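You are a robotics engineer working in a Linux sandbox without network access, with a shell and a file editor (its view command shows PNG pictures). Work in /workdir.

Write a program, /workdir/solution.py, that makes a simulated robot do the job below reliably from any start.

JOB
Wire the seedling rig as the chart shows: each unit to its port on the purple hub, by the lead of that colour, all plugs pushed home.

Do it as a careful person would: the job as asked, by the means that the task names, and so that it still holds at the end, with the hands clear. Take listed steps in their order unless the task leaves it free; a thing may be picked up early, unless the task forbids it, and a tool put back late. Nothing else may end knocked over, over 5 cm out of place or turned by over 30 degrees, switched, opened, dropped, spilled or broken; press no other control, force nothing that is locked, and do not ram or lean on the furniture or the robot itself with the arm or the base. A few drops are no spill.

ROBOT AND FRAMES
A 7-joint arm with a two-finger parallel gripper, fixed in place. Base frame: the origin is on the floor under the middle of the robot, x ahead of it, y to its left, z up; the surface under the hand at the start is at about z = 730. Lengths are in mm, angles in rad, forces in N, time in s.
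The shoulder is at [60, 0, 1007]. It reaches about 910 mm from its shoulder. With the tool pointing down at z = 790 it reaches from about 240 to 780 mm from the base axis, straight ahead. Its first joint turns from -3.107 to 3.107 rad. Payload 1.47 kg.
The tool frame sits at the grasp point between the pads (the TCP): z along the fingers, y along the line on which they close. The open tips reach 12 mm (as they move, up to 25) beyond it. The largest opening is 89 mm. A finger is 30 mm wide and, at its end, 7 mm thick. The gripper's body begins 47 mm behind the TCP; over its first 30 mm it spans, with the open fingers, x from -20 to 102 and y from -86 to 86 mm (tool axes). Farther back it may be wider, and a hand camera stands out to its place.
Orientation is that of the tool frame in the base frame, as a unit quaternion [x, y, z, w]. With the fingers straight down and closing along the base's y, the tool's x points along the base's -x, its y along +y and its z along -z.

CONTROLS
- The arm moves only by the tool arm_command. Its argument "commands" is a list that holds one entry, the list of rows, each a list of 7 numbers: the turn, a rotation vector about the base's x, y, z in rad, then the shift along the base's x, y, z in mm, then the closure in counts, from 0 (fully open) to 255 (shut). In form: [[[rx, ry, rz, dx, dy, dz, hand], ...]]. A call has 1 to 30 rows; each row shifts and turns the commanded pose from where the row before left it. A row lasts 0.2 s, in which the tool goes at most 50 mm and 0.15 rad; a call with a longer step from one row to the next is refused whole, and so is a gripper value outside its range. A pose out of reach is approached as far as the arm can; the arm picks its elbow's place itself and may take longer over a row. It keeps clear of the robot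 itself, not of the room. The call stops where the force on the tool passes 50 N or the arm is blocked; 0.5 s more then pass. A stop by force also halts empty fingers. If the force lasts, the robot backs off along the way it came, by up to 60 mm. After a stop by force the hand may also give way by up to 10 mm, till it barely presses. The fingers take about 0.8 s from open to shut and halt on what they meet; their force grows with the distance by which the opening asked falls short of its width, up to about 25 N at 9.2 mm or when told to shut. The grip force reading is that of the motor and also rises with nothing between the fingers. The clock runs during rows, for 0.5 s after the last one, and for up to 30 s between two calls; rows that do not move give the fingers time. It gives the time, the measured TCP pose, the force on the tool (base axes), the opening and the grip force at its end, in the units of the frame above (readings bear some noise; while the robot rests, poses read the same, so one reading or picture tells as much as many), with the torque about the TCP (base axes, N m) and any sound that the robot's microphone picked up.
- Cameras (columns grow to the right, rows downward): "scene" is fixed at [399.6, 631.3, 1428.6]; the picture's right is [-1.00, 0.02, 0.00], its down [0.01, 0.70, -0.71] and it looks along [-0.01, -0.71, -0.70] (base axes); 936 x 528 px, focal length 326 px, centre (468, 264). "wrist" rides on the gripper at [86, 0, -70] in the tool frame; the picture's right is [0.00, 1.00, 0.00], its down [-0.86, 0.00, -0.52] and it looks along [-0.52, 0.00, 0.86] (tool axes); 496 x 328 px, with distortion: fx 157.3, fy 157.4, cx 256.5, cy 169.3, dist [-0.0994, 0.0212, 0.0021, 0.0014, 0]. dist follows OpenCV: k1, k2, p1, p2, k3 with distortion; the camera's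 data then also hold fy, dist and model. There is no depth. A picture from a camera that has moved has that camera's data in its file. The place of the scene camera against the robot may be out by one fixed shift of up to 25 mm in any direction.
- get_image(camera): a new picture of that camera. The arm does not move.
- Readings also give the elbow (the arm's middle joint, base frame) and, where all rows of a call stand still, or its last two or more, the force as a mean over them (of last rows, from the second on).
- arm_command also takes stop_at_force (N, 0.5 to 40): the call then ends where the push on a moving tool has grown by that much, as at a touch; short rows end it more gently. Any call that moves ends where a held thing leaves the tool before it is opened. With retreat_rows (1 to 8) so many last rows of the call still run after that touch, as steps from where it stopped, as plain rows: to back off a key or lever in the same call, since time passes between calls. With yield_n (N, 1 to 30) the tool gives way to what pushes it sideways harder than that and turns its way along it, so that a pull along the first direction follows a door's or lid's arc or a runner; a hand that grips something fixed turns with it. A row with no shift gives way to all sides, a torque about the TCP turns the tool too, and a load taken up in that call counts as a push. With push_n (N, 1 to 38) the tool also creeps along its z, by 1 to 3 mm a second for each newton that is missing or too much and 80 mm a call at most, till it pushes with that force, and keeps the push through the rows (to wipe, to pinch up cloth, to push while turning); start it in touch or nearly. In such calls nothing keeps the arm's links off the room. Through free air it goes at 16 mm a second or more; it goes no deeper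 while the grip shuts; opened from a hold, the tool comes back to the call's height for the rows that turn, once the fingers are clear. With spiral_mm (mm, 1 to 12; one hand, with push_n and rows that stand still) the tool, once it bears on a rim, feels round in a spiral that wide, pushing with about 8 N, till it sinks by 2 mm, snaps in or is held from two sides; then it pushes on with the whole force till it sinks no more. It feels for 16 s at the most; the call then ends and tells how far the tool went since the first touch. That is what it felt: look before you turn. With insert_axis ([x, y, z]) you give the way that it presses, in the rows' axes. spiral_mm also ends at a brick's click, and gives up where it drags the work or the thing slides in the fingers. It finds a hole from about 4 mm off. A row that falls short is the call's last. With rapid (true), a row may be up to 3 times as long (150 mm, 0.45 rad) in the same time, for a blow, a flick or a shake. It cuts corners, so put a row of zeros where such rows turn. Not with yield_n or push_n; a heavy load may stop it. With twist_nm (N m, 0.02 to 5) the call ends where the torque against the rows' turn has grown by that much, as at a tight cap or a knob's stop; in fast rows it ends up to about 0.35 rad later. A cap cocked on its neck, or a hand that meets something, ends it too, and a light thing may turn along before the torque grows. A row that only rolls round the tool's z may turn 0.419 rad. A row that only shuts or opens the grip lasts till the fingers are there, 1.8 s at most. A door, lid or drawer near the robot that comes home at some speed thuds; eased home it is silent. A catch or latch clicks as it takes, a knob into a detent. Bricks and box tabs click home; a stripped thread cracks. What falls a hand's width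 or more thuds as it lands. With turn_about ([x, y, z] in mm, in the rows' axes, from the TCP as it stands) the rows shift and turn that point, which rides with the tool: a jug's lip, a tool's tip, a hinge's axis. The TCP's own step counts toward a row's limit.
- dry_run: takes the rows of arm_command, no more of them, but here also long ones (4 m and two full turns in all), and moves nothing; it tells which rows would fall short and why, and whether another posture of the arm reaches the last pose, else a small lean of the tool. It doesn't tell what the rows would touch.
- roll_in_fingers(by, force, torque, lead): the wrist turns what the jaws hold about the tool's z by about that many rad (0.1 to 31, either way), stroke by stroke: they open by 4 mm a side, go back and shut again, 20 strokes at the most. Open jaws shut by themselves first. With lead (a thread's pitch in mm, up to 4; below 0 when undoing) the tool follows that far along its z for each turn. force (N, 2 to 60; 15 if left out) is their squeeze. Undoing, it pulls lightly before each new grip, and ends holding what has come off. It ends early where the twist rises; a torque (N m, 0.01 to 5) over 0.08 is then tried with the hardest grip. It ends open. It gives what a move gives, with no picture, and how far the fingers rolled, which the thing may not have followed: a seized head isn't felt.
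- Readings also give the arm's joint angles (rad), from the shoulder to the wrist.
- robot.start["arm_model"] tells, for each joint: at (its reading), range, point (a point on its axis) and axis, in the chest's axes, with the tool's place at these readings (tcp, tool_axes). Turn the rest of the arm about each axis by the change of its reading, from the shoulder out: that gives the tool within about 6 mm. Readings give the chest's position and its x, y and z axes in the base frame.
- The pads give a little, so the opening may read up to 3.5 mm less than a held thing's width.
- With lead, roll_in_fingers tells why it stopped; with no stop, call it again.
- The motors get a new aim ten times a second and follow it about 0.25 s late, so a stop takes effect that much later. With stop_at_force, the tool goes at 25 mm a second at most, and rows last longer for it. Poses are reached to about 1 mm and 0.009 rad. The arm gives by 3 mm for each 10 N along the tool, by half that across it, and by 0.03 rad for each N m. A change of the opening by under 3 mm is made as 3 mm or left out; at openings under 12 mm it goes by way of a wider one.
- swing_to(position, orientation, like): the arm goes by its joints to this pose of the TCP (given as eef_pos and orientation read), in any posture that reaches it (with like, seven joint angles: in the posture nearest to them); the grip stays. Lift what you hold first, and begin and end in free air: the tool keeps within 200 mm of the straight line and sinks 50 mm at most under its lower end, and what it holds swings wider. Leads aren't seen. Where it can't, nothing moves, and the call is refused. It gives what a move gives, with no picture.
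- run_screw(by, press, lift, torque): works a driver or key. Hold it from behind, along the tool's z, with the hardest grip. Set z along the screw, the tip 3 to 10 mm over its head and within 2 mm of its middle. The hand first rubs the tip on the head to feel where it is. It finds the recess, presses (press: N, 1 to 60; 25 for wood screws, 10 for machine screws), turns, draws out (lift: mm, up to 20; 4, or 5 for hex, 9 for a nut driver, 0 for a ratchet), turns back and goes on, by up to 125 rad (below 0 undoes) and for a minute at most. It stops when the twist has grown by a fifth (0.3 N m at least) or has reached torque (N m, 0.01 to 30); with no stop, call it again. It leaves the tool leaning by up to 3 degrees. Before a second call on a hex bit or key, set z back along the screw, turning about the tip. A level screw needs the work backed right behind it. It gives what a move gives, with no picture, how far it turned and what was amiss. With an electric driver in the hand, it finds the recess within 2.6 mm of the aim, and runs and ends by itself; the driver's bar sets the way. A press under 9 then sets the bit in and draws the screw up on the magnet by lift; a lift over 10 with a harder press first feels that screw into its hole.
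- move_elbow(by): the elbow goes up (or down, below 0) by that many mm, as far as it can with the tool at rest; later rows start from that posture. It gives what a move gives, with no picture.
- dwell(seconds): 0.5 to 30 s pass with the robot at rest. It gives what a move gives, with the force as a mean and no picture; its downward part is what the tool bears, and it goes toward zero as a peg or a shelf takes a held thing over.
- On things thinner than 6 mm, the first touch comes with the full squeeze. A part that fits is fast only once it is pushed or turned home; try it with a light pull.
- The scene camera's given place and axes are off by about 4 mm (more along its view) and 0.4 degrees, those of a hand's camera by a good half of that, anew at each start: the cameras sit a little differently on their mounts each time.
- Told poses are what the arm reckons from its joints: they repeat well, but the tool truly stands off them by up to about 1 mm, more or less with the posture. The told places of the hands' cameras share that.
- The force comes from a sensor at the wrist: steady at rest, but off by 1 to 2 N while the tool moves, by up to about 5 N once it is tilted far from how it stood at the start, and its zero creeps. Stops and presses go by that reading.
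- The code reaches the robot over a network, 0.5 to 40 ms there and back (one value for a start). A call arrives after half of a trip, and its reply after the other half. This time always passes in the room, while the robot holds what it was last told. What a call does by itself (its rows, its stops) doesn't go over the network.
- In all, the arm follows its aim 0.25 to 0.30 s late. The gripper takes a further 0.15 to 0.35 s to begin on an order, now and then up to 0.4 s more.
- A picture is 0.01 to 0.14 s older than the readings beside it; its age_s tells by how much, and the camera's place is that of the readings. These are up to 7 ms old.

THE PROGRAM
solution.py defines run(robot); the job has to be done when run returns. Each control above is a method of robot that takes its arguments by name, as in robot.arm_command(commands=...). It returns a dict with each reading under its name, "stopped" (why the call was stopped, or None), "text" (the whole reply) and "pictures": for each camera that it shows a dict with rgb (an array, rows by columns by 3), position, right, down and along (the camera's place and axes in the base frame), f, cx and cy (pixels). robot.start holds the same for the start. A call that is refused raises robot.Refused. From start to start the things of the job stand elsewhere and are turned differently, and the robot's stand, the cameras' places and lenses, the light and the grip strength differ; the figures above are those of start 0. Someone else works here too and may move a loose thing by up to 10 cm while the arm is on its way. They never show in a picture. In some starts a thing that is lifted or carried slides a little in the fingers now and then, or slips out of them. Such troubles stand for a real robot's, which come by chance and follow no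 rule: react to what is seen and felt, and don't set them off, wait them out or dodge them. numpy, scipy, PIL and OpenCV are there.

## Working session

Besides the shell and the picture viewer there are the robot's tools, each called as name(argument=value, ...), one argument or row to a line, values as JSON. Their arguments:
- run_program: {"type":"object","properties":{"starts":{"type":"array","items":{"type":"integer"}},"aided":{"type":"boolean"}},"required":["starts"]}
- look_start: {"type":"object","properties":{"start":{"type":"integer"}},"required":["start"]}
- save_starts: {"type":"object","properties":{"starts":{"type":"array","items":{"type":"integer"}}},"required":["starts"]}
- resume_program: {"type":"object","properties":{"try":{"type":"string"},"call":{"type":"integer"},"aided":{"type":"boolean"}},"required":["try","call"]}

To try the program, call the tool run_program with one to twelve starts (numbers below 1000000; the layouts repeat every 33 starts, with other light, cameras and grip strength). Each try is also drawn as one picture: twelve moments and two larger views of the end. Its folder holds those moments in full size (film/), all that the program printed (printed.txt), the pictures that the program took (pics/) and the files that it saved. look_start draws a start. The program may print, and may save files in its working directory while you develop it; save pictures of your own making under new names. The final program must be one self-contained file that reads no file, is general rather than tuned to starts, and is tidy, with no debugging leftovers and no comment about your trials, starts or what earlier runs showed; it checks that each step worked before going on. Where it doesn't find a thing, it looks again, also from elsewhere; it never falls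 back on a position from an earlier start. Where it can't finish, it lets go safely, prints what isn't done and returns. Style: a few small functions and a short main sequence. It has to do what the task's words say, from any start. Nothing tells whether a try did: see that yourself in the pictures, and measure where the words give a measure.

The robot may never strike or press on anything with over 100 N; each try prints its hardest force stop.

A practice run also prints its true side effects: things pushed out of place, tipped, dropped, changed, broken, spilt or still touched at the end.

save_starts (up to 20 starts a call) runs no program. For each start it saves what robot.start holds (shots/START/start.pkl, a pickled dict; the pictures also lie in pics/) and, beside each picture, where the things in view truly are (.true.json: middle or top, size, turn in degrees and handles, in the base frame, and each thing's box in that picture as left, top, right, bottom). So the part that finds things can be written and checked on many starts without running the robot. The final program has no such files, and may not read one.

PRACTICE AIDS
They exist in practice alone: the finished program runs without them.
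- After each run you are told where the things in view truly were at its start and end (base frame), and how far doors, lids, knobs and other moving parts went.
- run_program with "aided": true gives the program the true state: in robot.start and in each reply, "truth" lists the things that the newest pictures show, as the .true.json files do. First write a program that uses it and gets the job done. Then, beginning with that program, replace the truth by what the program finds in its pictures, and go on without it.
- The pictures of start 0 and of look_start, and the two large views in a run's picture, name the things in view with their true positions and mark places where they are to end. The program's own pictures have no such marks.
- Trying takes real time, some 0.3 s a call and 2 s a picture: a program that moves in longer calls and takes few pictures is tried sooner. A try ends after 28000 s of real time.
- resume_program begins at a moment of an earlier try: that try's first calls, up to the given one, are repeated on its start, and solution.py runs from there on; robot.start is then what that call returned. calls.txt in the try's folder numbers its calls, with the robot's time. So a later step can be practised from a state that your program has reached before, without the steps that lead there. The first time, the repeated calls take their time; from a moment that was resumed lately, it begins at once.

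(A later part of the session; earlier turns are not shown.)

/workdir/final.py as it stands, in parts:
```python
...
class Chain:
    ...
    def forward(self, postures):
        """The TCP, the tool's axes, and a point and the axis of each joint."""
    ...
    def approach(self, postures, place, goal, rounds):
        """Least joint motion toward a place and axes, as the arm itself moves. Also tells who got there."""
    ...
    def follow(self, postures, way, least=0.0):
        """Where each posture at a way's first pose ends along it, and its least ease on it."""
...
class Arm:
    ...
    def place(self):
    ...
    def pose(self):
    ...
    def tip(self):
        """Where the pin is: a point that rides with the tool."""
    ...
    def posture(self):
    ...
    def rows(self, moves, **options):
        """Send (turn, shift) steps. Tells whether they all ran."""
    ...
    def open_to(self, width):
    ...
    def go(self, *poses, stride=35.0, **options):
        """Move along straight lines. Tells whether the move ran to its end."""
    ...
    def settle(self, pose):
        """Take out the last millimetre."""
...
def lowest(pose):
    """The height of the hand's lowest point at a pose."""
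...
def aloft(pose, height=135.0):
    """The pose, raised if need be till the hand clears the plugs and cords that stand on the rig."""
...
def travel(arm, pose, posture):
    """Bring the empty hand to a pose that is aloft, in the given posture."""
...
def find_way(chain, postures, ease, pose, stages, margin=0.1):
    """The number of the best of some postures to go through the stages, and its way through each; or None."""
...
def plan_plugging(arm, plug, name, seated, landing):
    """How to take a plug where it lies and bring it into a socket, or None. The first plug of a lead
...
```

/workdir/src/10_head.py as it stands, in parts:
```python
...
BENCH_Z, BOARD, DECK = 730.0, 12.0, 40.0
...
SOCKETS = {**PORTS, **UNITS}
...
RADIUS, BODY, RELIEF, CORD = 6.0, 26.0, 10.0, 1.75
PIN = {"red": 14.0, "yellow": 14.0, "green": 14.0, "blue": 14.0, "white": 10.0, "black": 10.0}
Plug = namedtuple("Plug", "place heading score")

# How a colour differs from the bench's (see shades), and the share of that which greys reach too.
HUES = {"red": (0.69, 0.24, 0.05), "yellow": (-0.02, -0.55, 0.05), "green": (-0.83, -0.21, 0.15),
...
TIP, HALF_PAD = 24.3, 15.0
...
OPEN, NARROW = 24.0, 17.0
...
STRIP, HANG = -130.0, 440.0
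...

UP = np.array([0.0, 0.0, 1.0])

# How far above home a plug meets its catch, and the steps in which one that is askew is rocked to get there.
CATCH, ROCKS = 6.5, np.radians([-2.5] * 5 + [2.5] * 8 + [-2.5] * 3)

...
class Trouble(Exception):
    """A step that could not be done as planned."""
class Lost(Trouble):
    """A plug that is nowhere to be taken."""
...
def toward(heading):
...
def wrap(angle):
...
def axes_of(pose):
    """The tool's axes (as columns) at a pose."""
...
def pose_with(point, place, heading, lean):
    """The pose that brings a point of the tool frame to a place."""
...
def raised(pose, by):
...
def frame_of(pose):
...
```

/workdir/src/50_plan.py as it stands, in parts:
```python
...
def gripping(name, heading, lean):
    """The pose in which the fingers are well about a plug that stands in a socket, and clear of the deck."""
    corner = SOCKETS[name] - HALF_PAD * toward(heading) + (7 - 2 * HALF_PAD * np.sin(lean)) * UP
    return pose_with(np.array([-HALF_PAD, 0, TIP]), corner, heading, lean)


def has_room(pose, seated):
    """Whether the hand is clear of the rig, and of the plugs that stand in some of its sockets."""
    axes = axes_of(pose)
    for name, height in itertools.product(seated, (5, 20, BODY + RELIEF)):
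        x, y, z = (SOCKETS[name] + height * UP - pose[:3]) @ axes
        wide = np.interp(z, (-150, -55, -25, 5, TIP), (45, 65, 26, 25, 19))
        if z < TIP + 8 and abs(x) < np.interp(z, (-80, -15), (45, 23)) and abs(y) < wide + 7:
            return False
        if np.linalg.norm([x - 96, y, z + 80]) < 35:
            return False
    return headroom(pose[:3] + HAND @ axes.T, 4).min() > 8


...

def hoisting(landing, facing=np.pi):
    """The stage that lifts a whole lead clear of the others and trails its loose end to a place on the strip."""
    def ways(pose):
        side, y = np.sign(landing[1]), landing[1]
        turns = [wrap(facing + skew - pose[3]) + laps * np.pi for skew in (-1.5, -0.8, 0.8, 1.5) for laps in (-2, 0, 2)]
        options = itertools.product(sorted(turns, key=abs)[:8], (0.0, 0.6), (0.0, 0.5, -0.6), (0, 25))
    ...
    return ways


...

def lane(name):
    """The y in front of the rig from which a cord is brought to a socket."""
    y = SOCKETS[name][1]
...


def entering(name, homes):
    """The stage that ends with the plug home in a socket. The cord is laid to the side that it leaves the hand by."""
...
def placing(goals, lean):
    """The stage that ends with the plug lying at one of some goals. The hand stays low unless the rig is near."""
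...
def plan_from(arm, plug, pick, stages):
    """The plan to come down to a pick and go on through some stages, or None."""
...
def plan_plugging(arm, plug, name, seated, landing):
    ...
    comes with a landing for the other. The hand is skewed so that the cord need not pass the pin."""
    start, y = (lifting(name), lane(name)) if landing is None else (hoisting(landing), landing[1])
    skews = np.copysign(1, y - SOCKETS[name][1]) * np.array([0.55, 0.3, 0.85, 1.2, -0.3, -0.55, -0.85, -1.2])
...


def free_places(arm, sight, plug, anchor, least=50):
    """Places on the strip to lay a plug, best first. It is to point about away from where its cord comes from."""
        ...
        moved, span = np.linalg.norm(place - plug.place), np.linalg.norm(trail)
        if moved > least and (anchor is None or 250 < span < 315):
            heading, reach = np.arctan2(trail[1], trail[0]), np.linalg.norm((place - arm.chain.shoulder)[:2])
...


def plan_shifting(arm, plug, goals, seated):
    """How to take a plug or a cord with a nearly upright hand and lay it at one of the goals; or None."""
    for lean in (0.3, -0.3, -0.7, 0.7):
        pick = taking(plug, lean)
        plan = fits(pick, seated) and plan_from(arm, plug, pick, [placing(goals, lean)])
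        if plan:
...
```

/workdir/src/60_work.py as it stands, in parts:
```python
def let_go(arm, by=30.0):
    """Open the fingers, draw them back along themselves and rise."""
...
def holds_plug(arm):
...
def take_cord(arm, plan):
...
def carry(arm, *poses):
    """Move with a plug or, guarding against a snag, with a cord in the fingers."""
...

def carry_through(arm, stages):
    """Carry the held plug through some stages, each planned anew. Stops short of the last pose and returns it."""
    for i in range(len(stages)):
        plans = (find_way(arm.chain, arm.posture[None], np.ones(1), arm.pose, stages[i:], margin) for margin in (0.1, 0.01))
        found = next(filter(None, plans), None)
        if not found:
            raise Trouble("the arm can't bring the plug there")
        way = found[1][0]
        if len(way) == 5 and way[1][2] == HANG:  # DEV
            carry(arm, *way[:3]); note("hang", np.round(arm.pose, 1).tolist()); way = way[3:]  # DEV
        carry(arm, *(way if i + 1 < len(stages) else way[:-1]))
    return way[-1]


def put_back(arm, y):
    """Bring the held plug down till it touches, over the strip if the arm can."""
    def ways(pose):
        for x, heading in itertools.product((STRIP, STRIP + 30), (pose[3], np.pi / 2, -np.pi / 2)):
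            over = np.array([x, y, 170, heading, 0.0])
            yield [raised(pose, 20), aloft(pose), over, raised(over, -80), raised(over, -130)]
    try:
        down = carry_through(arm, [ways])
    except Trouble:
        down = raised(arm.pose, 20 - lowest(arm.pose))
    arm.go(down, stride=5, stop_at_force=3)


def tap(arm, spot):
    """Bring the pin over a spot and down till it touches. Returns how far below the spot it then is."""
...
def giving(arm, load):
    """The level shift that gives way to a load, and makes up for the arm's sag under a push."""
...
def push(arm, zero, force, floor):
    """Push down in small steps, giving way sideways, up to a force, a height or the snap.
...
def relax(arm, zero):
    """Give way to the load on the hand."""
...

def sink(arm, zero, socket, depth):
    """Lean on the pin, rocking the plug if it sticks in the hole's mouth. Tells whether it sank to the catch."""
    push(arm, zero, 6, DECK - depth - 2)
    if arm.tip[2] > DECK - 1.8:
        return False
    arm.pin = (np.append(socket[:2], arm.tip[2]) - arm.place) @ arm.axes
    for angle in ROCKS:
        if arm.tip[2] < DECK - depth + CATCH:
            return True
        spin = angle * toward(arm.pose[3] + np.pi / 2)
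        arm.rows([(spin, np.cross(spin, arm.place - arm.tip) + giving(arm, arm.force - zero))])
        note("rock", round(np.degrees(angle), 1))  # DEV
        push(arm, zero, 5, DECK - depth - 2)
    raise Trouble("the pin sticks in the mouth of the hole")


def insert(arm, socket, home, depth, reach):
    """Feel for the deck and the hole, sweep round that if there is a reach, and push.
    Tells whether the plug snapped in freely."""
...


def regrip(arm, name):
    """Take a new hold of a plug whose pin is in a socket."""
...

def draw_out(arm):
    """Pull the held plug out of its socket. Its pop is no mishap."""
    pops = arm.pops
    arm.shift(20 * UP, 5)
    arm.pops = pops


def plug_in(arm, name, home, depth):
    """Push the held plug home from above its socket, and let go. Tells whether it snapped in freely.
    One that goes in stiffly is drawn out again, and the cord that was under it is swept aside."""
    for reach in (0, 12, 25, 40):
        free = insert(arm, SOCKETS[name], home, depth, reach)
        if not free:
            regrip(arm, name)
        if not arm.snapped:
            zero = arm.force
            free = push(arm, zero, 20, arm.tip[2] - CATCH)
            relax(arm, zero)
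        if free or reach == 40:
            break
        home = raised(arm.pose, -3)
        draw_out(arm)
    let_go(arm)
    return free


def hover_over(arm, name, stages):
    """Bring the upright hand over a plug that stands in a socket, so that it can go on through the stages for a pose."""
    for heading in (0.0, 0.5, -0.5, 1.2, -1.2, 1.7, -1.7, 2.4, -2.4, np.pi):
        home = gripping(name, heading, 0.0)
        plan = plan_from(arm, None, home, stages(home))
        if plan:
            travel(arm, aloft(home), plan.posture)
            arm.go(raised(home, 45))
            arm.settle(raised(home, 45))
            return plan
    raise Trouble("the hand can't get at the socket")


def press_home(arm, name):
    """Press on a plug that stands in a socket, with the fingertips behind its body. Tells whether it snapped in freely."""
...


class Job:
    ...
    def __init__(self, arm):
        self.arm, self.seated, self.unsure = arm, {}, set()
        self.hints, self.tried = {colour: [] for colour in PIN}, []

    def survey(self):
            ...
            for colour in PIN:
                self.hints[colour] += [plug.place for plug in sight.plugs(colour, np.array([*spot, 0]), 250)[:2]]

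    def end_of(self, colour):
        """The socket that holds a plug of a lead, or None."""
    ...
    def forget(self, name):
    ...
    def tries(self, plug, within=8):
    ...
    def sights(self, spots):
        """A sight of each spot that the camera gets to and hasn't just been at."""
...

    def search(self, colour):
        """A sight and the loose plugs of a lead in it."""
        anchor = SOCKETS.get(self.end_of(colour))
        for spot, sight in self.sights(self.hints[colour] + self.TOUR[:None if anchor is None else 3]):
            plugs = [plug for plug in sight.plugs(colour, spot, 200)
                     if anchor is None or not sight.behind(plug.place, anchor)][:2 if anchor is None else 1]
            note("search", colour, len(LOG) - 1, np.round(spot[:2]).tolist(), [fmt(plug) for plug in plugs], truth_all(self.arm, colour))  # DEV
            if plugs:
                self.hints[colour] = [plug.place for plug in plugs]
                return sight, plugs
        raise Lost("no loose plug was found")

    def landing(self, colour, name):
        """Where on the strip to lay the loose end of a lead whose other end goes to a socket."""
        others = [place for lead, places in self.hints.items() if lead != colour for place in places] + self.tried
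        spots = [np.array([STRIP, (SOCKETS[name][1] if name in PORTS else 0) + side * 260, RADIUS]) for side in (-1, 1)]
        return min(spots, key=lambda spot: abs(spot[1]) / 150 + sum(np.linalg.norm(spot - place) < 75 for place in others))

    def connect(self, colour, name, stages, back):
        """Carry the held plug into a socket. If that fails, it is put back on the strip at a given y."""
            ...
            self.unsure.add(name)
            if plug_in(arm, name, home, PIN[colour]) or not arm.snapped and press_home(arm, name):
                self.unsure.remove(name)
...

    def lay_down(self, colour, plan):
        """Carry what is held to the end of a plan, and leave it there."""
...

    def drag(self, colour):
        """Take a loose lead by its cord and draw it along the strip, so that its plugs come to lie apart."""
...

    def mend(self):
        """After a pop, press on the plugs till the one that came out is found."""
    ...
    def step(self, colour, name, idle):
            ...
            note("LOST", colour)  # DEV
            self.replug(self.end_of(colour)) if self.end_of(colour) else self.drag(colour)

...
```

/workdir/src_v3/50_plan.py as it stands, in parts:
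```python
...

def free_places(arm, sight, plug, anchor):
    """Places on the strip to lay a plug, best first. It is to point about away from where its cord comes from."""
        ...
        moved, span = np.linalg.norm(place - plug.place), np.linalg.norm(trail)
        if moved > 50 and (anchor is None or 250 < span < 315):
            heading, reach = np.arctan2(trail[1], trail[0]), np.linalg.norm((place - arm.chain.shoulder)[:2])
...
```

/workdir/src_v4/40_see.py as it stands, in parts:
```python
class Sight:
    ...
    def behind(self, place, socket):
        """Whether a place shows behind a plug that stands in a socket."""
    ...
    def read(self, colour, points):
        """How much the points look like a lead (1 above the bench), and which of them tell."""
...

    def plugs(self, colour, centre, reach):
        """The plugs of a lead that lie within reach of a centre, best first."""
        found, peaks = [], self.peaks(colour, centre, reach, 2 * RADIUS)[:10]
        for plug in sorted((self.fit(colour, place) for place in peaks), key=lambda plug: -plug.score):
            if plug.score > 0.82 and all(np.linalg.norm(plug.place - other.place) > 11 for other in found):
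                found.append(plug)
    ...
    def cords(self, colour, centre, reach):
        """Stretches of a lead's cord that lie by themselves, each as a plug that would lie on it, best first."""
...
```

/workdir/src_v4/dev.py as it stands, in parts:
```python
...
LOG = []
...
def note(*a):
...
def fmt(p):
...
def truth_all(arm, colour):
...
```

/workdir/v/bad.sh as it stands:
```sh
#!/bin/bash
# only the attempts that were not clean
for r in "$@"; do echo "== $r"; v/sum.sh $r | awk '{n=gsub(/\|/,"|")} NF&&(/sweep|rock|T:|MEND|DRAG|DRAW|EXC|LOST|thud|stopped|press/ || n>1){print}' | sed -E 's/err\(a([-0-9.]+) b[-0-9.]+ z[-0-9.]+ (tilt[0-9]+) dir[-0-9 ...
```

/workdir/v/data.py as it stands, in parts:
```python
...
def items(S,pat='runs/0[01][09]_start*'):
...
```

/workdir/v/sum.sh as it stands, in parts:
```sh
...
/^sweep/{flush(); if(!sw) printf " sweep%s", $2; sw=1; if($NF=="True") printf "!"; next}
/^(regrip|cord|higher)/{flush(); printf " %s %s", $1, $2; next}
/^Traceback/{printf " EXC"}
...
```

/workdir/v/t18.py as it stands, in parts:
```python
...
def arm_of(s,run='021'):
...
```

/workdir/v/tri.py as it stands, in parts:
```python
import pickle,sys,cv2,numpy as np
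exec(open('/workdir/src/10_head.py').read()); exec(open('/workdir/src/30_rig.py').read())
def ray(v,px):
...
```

```bash
cd /workdir && cp -r src src_v5 && python3 - <<'EOF'
import re
def sub(path, old, new, count=1):
    s=open(path).read()
    assert s.count(old)>=1, (path, old[:60])
    open(path,'w').write(s.replace(old,new) if count==0 else s.replace(old,new,count))
P='src/50_plan.py'; W='src/60_work.py'; H='src/10_head.py'; S='src/40_see.py'
sub(P,"(7 - 2 * HALF_PAD * np.sin(lean))","(8 - 2 * HALF_PAD * np.sin(lean))")
s=open(P).read()
a,b=s.index('def hoisting'),s.index('def lane')
s=s[:a]+'''def hoisting(landing, skews=(1.5,)):
    """The stage that lifts a whole lead clear of the others, lets it hang till it is at rest behind
    the hand, and trails its loose end to a place on the strip."""
    def ways(pose):
        side, y = np.sign(landing[1]), landing[1]
        turns = [wrap(np.pi + sign * skew - pose[3]) + laps * np.pi for skew in skews for sign in (-1, 1) for laps in (-2, 0, 2)]
        options = itertools.product(sorted(turns, key=abs)[:4 * len(skews)], (0.0, 0.6), (0.0, 0.5, -0.6))
        for by, share, lean in sorted(options, key=lambda option: np.abs(option) @ (0.4, 2, 1)):
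            x, heading = STRIP + 50 * np.cos(pose[3] + by), pose[3] + by
            hang = np.array([x, y + side * 80, HANG, heading, lean])
            top = np.r_[pose[:2] + share * (hang - pose)[:2], HANG, pose[3] + by / 2, lean]
            yield [raised(pose, 15), top, *[hang] * 20, np.array([x, y + side * 20, HANG - 110, heading, lean]),
                   np.array([x, y - side * 240, HANG - 210, heading, lean])]
    return ways


def lifting(name, height=135.0):
    """The stage that lifts a plug whose cord is fast. It starts toward the socket, so that the cord gets slack."""
    def ways(pose):
        for lean in (pose[4], 0.0):
            high = aloft(np.r_[pose[:4], lean], height)
            high[:2] += 0.35 * ((-90, SOCKETS[name][1]) - pose[:2])
            yield [raised(pose, 15), high]
    return ways


'''+s[b:]
open(P,'w').write(s)
sub(P,"(hoisting(landing), landing[1])","(hoisting(landing, (1.5, 0.8)), landing[1])")
sub(P,"def free_places(arm, sight, plug, anchor, least=50):","def free_places(arm, sight, plug, anchor):")
sub(P,"moved > least and","moved > 50 and")
sub(P,'''def plan_shifting(arm, plug, goals, seated):
    """How to take a plug or a cord with a nearly upright hand and lay it at one of the goals; or None."""''','''def plan_shifting(arm, plug, goals, seated, stages=()):
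    """How to take a plug or a cord with a nearly upright hand and, after some stages, lay it at a goal; or None."""''')
sub(P,"[placing(goals, lean)])","[*stages, placing(goals, lean)])")
sub(P,'''def has_room(pose, seated):''','''def swivelled(name, home):
    """The poses that a turn about the plug makes of one in which it is home in a socket. The other side comes first."""
    point, side = (SOCKETS[name] - home[:3]) @ axes_of(home), np.copysign(1, np.sin(home[3]))
    return [pose_with(point, SOCKETS[name], home[3] + side * by, home[4]) for by in (1.2, 0.8, 0.4, -0.5, 0.0)]


def has_room(pose, seated):''')

sub(W,'''        if len(way) == 5 and way[1][2] == HANG:  # DEV
            carry(arm, *way[:3]); note("hang", np.round(arm.pose, 1).tolist()); way = way[3:]  # DEV
''','''        if len(way) > 20: note("hang", np.round(way[2], 2).tolist())  # DEV
''')
s=open(W).read()
a,b=s.index('def put_back'),s.index('def tap')
s=s[:a]+'''def put_back(arm, y):
    """Bring the held plug over the strip, and down till it touches."""
    def ways(pose):
        for x, lean, heading in itertools.product((STRIP, STRIP + 30), (0.0, pose[4]), (pose[3], np.pi / 2, -np.pi / 2)):
            over = np.array([x, y, 170, heading, lean])
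            yield [raised(pose, 20), aloft(pose), over, raised(over, -80), raised(over, -150)]
    try:
        carry_through(arm, [ways])
    except Trouble:
        arm.go(raised(arm.pose, 20), aloft(np.r_[STRIP + 20, arm.pose[1:]]), stride=20)
    arm.go(raised(arm.pose, 12 - lowest(arm.pose)), stride=5, stop_at_force=3)


'''+s[b:]
a,b=s.index('def sink'),s.index('def insert')
s=s[:a]+'''def sink(arm, zero, socket, depth):
    """Lean on the pin, rocking the plug if it sticks short of the catch. Tells whether it is in the hole."""
    push(arm, zero, 6, DECK - depth - 2)
    if arm.tip[2] > DECK - 1.8:
        return False
    push(arm, zero, 8.5, DECK - depth - 2)
    arm.pin = (np.append(socket[:2], arm.tip[2]) - arm.place) @ arm.axes
    for angle in ROCKS:
        if arm.snapped or arm.tip[2] < DECK - depth + CATCH:
            break
        spin = angle * toward(arm.pose[3] + np.pi / 2)
        arm.rows([(spin, np.cross(spin, arm.place - arm.tip) + giving(arm, arm.force - zero))])
        note("rock", round(np.degrees(angle), 1))  # DEV
        push(arm, zero, 6, DECK - depth - 2)
    return True


'''+s[b:]
a,b=s.index('def draw_out'),s.index('def press_home')
s=s[:a]+'''def draw_out(arm):
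    """Pull the held plug out of its socket. Its pop is no mishap."""
    pops = arm.pops
    drawn = arm.rows([(np.zeros(3), by * UP) for by in [1.5] * 8 + [4] * 2])
    arm.pops = pops
    if not drawn or not holds_plug(arm):
        arm.open_to(OPEN)
        raise Trouble("the fingers slid off the plug")


def plug_in(arm, name, home, depth, others):
    """Push the held plug home from above its socket, and let go. Tells whether it snapped in freely.
    One that goes in stiffly is drawn out again. The cord that was under it is swept aside, and
    every other time the plug's own is lifted and laid anew."""
    for attempt, reach in enumerate(SWEEPS):
        if attempt:
            home = raised(arm.pose, -3)
            draw_out(arm)
        if attempt and attempt % 2 == 0:
            homes = [pose for pose in swivelled(name, home) if has_room(pose, others)] + [home]
            note("anew")  # DEV
            home = carry_through(arm, [lifting(name, 250), entering(name, homes)])
        free = insert(arm, SOCKETS[name], home, depth, reach)
        if not free:
            regrip(arm, name)
        if not arm.snapped:
            zero = arm.force
            free = push(arm, zero, 20, arm.tip[2] - CATCH)
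            relax(arm, zero)
        if free:
            break
    let_go(arm)
    return free


def hover_over(arm, name, stages, visit=0):
    """Bring the upright hand over a plug that stands in a socket, so that it can go on through the
    stages for a pose. Each visit begins with another heading."""
    for heading in np.roll((0.0, 0.8, -0.8, 1.5, -1.5, 0.4, -0.4, 2.4, -2.4, np.pi), -(visit % 5)):
        home = gripping(name, heading, 0.0)
        plan = plan_from(arm, None, home, stages(home))
        if plan:
            travel(arm, aloft(home), plan.posture)
            arm.go(raised(home, 45))
            arm.settle(raised(home, 45))
            return plan
    raise Trouble("the hand can't get at the socket")


'''+s[b:]
open(W,'w').write(s)
sub(W,"if plug_in(arm, name, home, PIN[colour]) or not arm.snapped and press_home(arm, name):","free = plug_in(arm, name, home, PIN[colour], self.seated.keys() - {name})\n            if free or not arm.snapped and press_home(arm, name):")
s=open(W).read()
a,b=s.index('    def search'),s.index('    def landing')
s=s[:a]+'''    def search(self, colour):
        """A sight and the loose plugs of a lead in it. Doubtful ones will do if no plain one is found."""
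        anchor, found = SOCKETS.get(self.end_of(colour)), []
        for spot, sight in self.sights(self.hints[colour] + self.TOUR[:None if anchor is None else 3]):
            plugs = [plug for plug in sight.plugs(colour, spot, 200, DOUBTFUL)
                     if anchor is None or not sight.behind(plug.place, anchor)][:2 if anchor is None else 1]
            note("search", colour, len(LOG) - 1, np.round(spot[:2]).tolist(), [fmt(plug) for plug in plugs], truth_all(self.arm, colour))  # DEV
            if plugs and plugs[0].score > PLAIN:
                found = [(sight, [plug for plug in plugs if plug.score > PLAIN])]
                break
            if plugs and self.tries(plugs[0]) < 2:
                found.append((sight, plugs))
        if not found:
            raise Lost("no loose plug was found")
        sight, plugs = max(found, key=lambda entry: entry[1][0].score)
        self.hints[colour] = [plug.place for plug in plugs]
        return sight, plugs

'''+s[b:]
a,b=s.index('    def drag'),s.index('    def mend')
s=s[:a]+'''    def spread(self, colour):
        """Lift a loose lead by its cord and lay it out along the strip, so that its plugs come to lie apart."""
        arm = self.arm
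        for spot, sight in self.sights(self.hints[colour] + self.TOUR):
            for cord in sight.cords(colour, spot, 200)[:16]:
                side = np.copysign(1, cord.place[1])
                goals = [Plug(np.array([STRIP, -230 * side, RADIUS]), way * np.pi / 2, 1.0) for way in (-side, side)]
                hoist = hoisting((STRIP, 170 * side))
                plan = not self.tries(cord, 40) and plan_shifting(arm, cord, goals, self.seated, [hoist])
                if plan:
                    note("DRAG", colour, len(LOG) - 1, fmt(cord))  # DEV
                    self.tried.append(cord.place)
                    take_cord(arm, plan)
                    self.lay_down(colour, plan)
                    self.hints[colour] = [np.array([STRIP, 0, RADIUS])]
                    return
        raise Lost("no part of the lead can be taken")

    def replug(self, name):
        """Draw a plug out and plug it in again. If the other end is loose, that is laid on the strip in between."""
        arm, colour = self.arm, self.seated[name]
        landing, loose = self.landing(colour, name), list(self.seated.values()).count(colour) == 1
        self.tried.append(landing)
        self.visits[name] += 1
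        note("DRAW OUT", colour, name, landing[1], loose)  # DEV
        lift = hoisting(landing) if loose else lifting(name, 250)
        plan = hover_over(arm, name, lambda home: [lift, entering(name, [home])], self.visits[name] - 1)
        arm.go(plan.pick, stride=8, stop_at_force=8)
        higher = arm.place[2] - plan.pick[2]
        note("higher", round(higher, 1))  # DEV
        if higher > 10:
            raise Trouble("something is in the way of the hand")
        arm.open_to(0)
        if arm.width < 2 * RADIUS - 1.5:
            self.forget(name)
        if not holds_plug(arm):
            raise Trouble("the fingers did not shut on the plug alone")
        self.unsure.add(name)
        self.hints[colour] = [landing] if loose else []
        draw_out(arm)
        self.connect(colour, name, [lift, entering(name, [raised(plan.pick, higher)])], SOCKETS[name][1])

'''+s[b:]
open(W,'w').write(s)
sub(W,"else self.drag(colour)","else self.spread(colour)")
sub(W,"self.arm, self.seated, self.unsure = arm, {}, set()","self.arm, self.seated, self.unsure, self.visits = arm, {}, set(), dict.fromkeys(SOCKETS, 0)")
sub(W,"np.array([*spot, 0]), 250)[:2]]","np.array([*spot, 0]), 250, PLAIN)[:2]]")
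sub(S,'''    def plugs(self, colour, centre, reach):
        """The plugs of a lead that lie within reach of a centre, best first."""''','''    def plugs(self, colour, centre, reach, least):
        """The plugs of a lead that lie within reach of a centre and have at least some score, best first."""''')
sub(S,"plug.score > 0.82","plug.score > least")
sub(H,'''# How a colour differs''','''# The scores above which a match is plainly a plug, and may be one.
PLAIN, DOUBTFUL = 0.82, 0.76

# How a colour differs''')
sub(H,'''UP = np.array([0.0, 0.0, 1.0])

''','''# How far round a socket the pin sweeps cords away, try by try.
SWEEPS = (0, 12, 12, 25, 12, 40, 25)

UP = np.array([0.0, 0.0, 1.0])

''')
sub(H,"CATCH, ROCKS = 6.5,","CATCH, ROCKS = 6.8,")
EOF
./b.sh; grep -ah "^close" runs/0{16,21}_start*/log.txt | sed -E 's/.* s([01]\.[0-9]+)\).*/\1/' | sort -n | awk '{a[NR]=$1} END{for(i=1;i<=40;i++) printf "%s ",a[i]; print "...",a[int(NR/2)],NR}'
```

```text
1281 final.py
0.20 0.24 0.25 0.46 0.46 0.58 0.63 0.66 0.66 0.68 0.68 0.68 0.69 0.70 0.70 0.71 0.71 0.72 0.72 0.72 0.73 0.75 0.76 0.76 0.76 0.76 0.77 0.77 0.77 0.78 0.78 0.78 0.78 0.79 0.79 0.79 0.79 0.79 0.80 0.80 ... 0.96 434
```

```bash
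cd /workdir && cat > v/t23.py <<'EOF'
import sys,time; sys.path.insert(0,'/workdir/v')
from t18 import *
for s in (13,16,24,7,3):
    a=arm_of(s); t=time.time(); row=[]
    for name in ('LIGHT','FAN','A','P2'):
        for loose in (0,1):
            lift=S.hoisting(np.array([-130,-200.,6])) if loose else S.lifting(name,250)
            ok=[h for h in (0,.8,-.8) if S.plan_from(a,None,S.gripping(name,h,0.),[lift,S.entering(name,[S.gripping(name,h,0.)])])]
            row.append(len(ok))
    cord=S.Plug(np.array([-35,-260,6.]),2.3,1); side=-1
    goals=[S.Plug(np.array([S.STRIP,-230*side,6.]),w*np.pi/2,1.) for w in (-side,side)]
    p=S.plan_shifting(a,cord,goals,{},[S.hoisting((S.STRIP,170*side))])
    plug=S.Plug(np.array([-130,-150,6.]),-2.1,1); an=[]
    pl=S.plan_plugging(a,plug,'LIGHT',{'A':1,'C':1,'SOIL':1},None)
    f=S.find_way(a.chain,pl.posture[None],np.ones(1),S.aloft(pl.pick),[lambda _:[[pl.pick]],*pl.stages]); way=[S.aloft(pl.pick),*sum(f[1],[])]
    q=a.chain.follow(pl.posture[None],way+[S.raised(way[-1],20)])[0]; home=way[-1]
    homes=[h for h in S.swivelled('LIGHT',home) if S.has_room(h,{'A','C','SOIL'})]+[home]
    g=S.find_way(a.chain,q,np.ones(1),S.raised(home,20),[S.lifting('LIGHT',250),S.entering('LIGHT',homes)])
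    print(s,row,bool(p),home[3:],[round(h[3],2) for h in homes],g and g[1][1][-1][3:],round(time.time()-t))
EOF
python3 v/t23.py
```

```text
13 [3, 3, 3, 3, 3, 3, 3, 3] True [ 3.69 -0.66] [np.float64(2.49), np.float64(2.89), np.float64(3.29), np.float64(4.19), np.float64(3.69), np.float64(3.69)] None 2
16 [3, 3, 3, 3, 3, 3, 3, 3] True [ 4.34 -0.66] [np.float64(3.14), np.float64(3.54), np.float64(4.34), np.float64(4.34)] [ 4.34 -0.66] 2
24 [3, 3, 3, 3, 3, 3, 3, 3] True [ 3.69 -0.66] [np.float64(2.49), np.float64(2.89), np.float64(3.29), np.float64(4.19), np.float64(3.69), np.float64(3.69)] [ 4.19 -0.66] 2
7 [3, 3, 3, 3, 3, 3, 3, 3] True [ 3.69 -0.66] [np.float64(2.49), np.float64(2.89), np.float64(3.29), np.float64(4.19), np.float64(3.69), np.float64(3.69)] [ 4.19 -0.66] 2
3 [3, 3, 3, 3, 3, 3, 3, 3] True [ 3.69 -0.66] [np.float64(2.49), np.float64(2.89), np.float64(3.29), np.float64(4.19), np.float64(3.69), np.float64(3.69)] [ 4.19 -0.66] 2
```

```bash
cd /workdir && cat > v/t24.py <<'EOF'
import sys,time; sys.path.insert(0,'/workdir/v')
from t18 import *
cnt=collections.Counter()
for s in (13,16,24,7,3,1,5,12):
    a=arm_of(s); log=open(f'runs/021_start{s}/log.txt').read().split('\n')
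    row=[]
    for i,l in enumerate(log):
        if l.startswith('hover'):
            q=np.array(eval(re.search(r' q (\[[^]]*\])',log[i-2])[1]))
            tcp,ax=(p[0] for p in a.chain.forward(q[None])[:2]); pose=np.array([*tcp,np.arctan2(ax[0,1],-ax[1,1]),np.arctan2(ax[2,0],-ax[2,2])])
            name=min(S.SOCKETS,key=lambda n:np.linalg.norm(S.SOCKETS[n][:2]-S.pose_with(-S.TIP*S.UP,tcp,*pose[3:])[:2]))
            home=S.raised(S.gripping(name,*pose[3:]),-2); pose=S.raised(home,22)
            q=a.chain.approach(q[None],*S.frame_of(pose),6)[0]
            homes=S.swivelled(name,home)
            for m in (0.1,0.01):
                g=S.find_way(a.chain,q,np.ones(1),pose,[S.lifting(name,250),S.entering(name,homes)],m)
                if g: break
            cnt[(m,None if not g else round(abs(g[1][1][-1][3]-home[3]),1))]+=1
print(sorted(cnt.items(),key=str))
EOF
time python3 v/t24.py
```

```text
[((0.01, None), 8), ((0.01, np.float64(0.4)), 1), ((0.01, np.float64(0.5)), 1), ((0.01, np.float64(0.8)), 1), ((0.01, np.float64(1.2)), 3), ((0.1, np.float64(0.0)), 3), ((0.1, np.float64(0.4)), 18), ((0.1, np.float64(0.5)), 56), ((0.1, np.float64(0.8)), 6), ((0.1, np.float64(1.2)), 34)]
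real	0m7.200s
user	0m7.109s
sys	0m0.244s
```

```bash
cd /workdir && python3 - <<'EOF'
def sub(path, old, new):
    s=open(path).read(); assert s.count(old)==1,(path,old[:60]); open(path,'w').write(s.replace(old,new))
W='src/60_work.py'
sub(W,'''def carry_through(arm, stages):''','''def way_on(arm, stages):
    """The way from where the arm stands through the first of some stages, such that the others can follow; or None."""
    for margin in (0.1, 0.01):
        found = find_way(arm.chain, arm.posture[None], np.ones(1), arm.pose, stages, margin)
        if found:
            return found[1][0]
    return None


def carry_through(arm, stages):''')
sub(W,'''        plans = (find_way(arm.chain, arm.posture[None], np.ones(1), arm.pose, stages[i:], margin) for margin in (0.1, 0.01))
        found = next(filter(None, plans), None)
        if not found:
            raise Trouble("the arm can't bring the plug there")
        way = found[1][0]
''','''        way = way_on(arm, stages[i:])
        if not way:
            raise Trouble("the arm can't bring the plug there")
''')
sub(W,'''        if attempt and attempt % 2 == 0:
            homes = [pose for pose in swivelled(name, home) if has_room(pose, others)] + [home]
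            note("anew")  # DEV
            home = carry_through(arm, [lifting(name, 250), entering(name, homes)])
''','''            homes = [pose for pose in swivelled(name, home) if has_room(pose, others)] + [home]
            anew = [lifting(name, 250), entering(name, homes)]
            if attempt % 2 == 0 and way_on(arm, anew):
                note("anew")  # DEV
                home = carry_through(arm, anew)
''')
sub('src/50_plan.py',"(1.2, 0.8, 0.4, -0.5, 0.0)]","(1.2, 0.8, 0.4, -0.5)]")
s=open('v/sum.sh').read().replace('/^(regrip|cord|higher)/','/^(regrip|cord|higher|anew)/'); open('v/sum.sh','w').write(s)
s=open('v/bad.sh').read().replace('/sweep|rock|T:','/sweep|rock[0-9][0-9]|rock[4-9]|T:'); open('v/bad.sh','w').write(s)
EOF
./b.sh && python3 -c "import solution"
```

```text
1289 final.py
```

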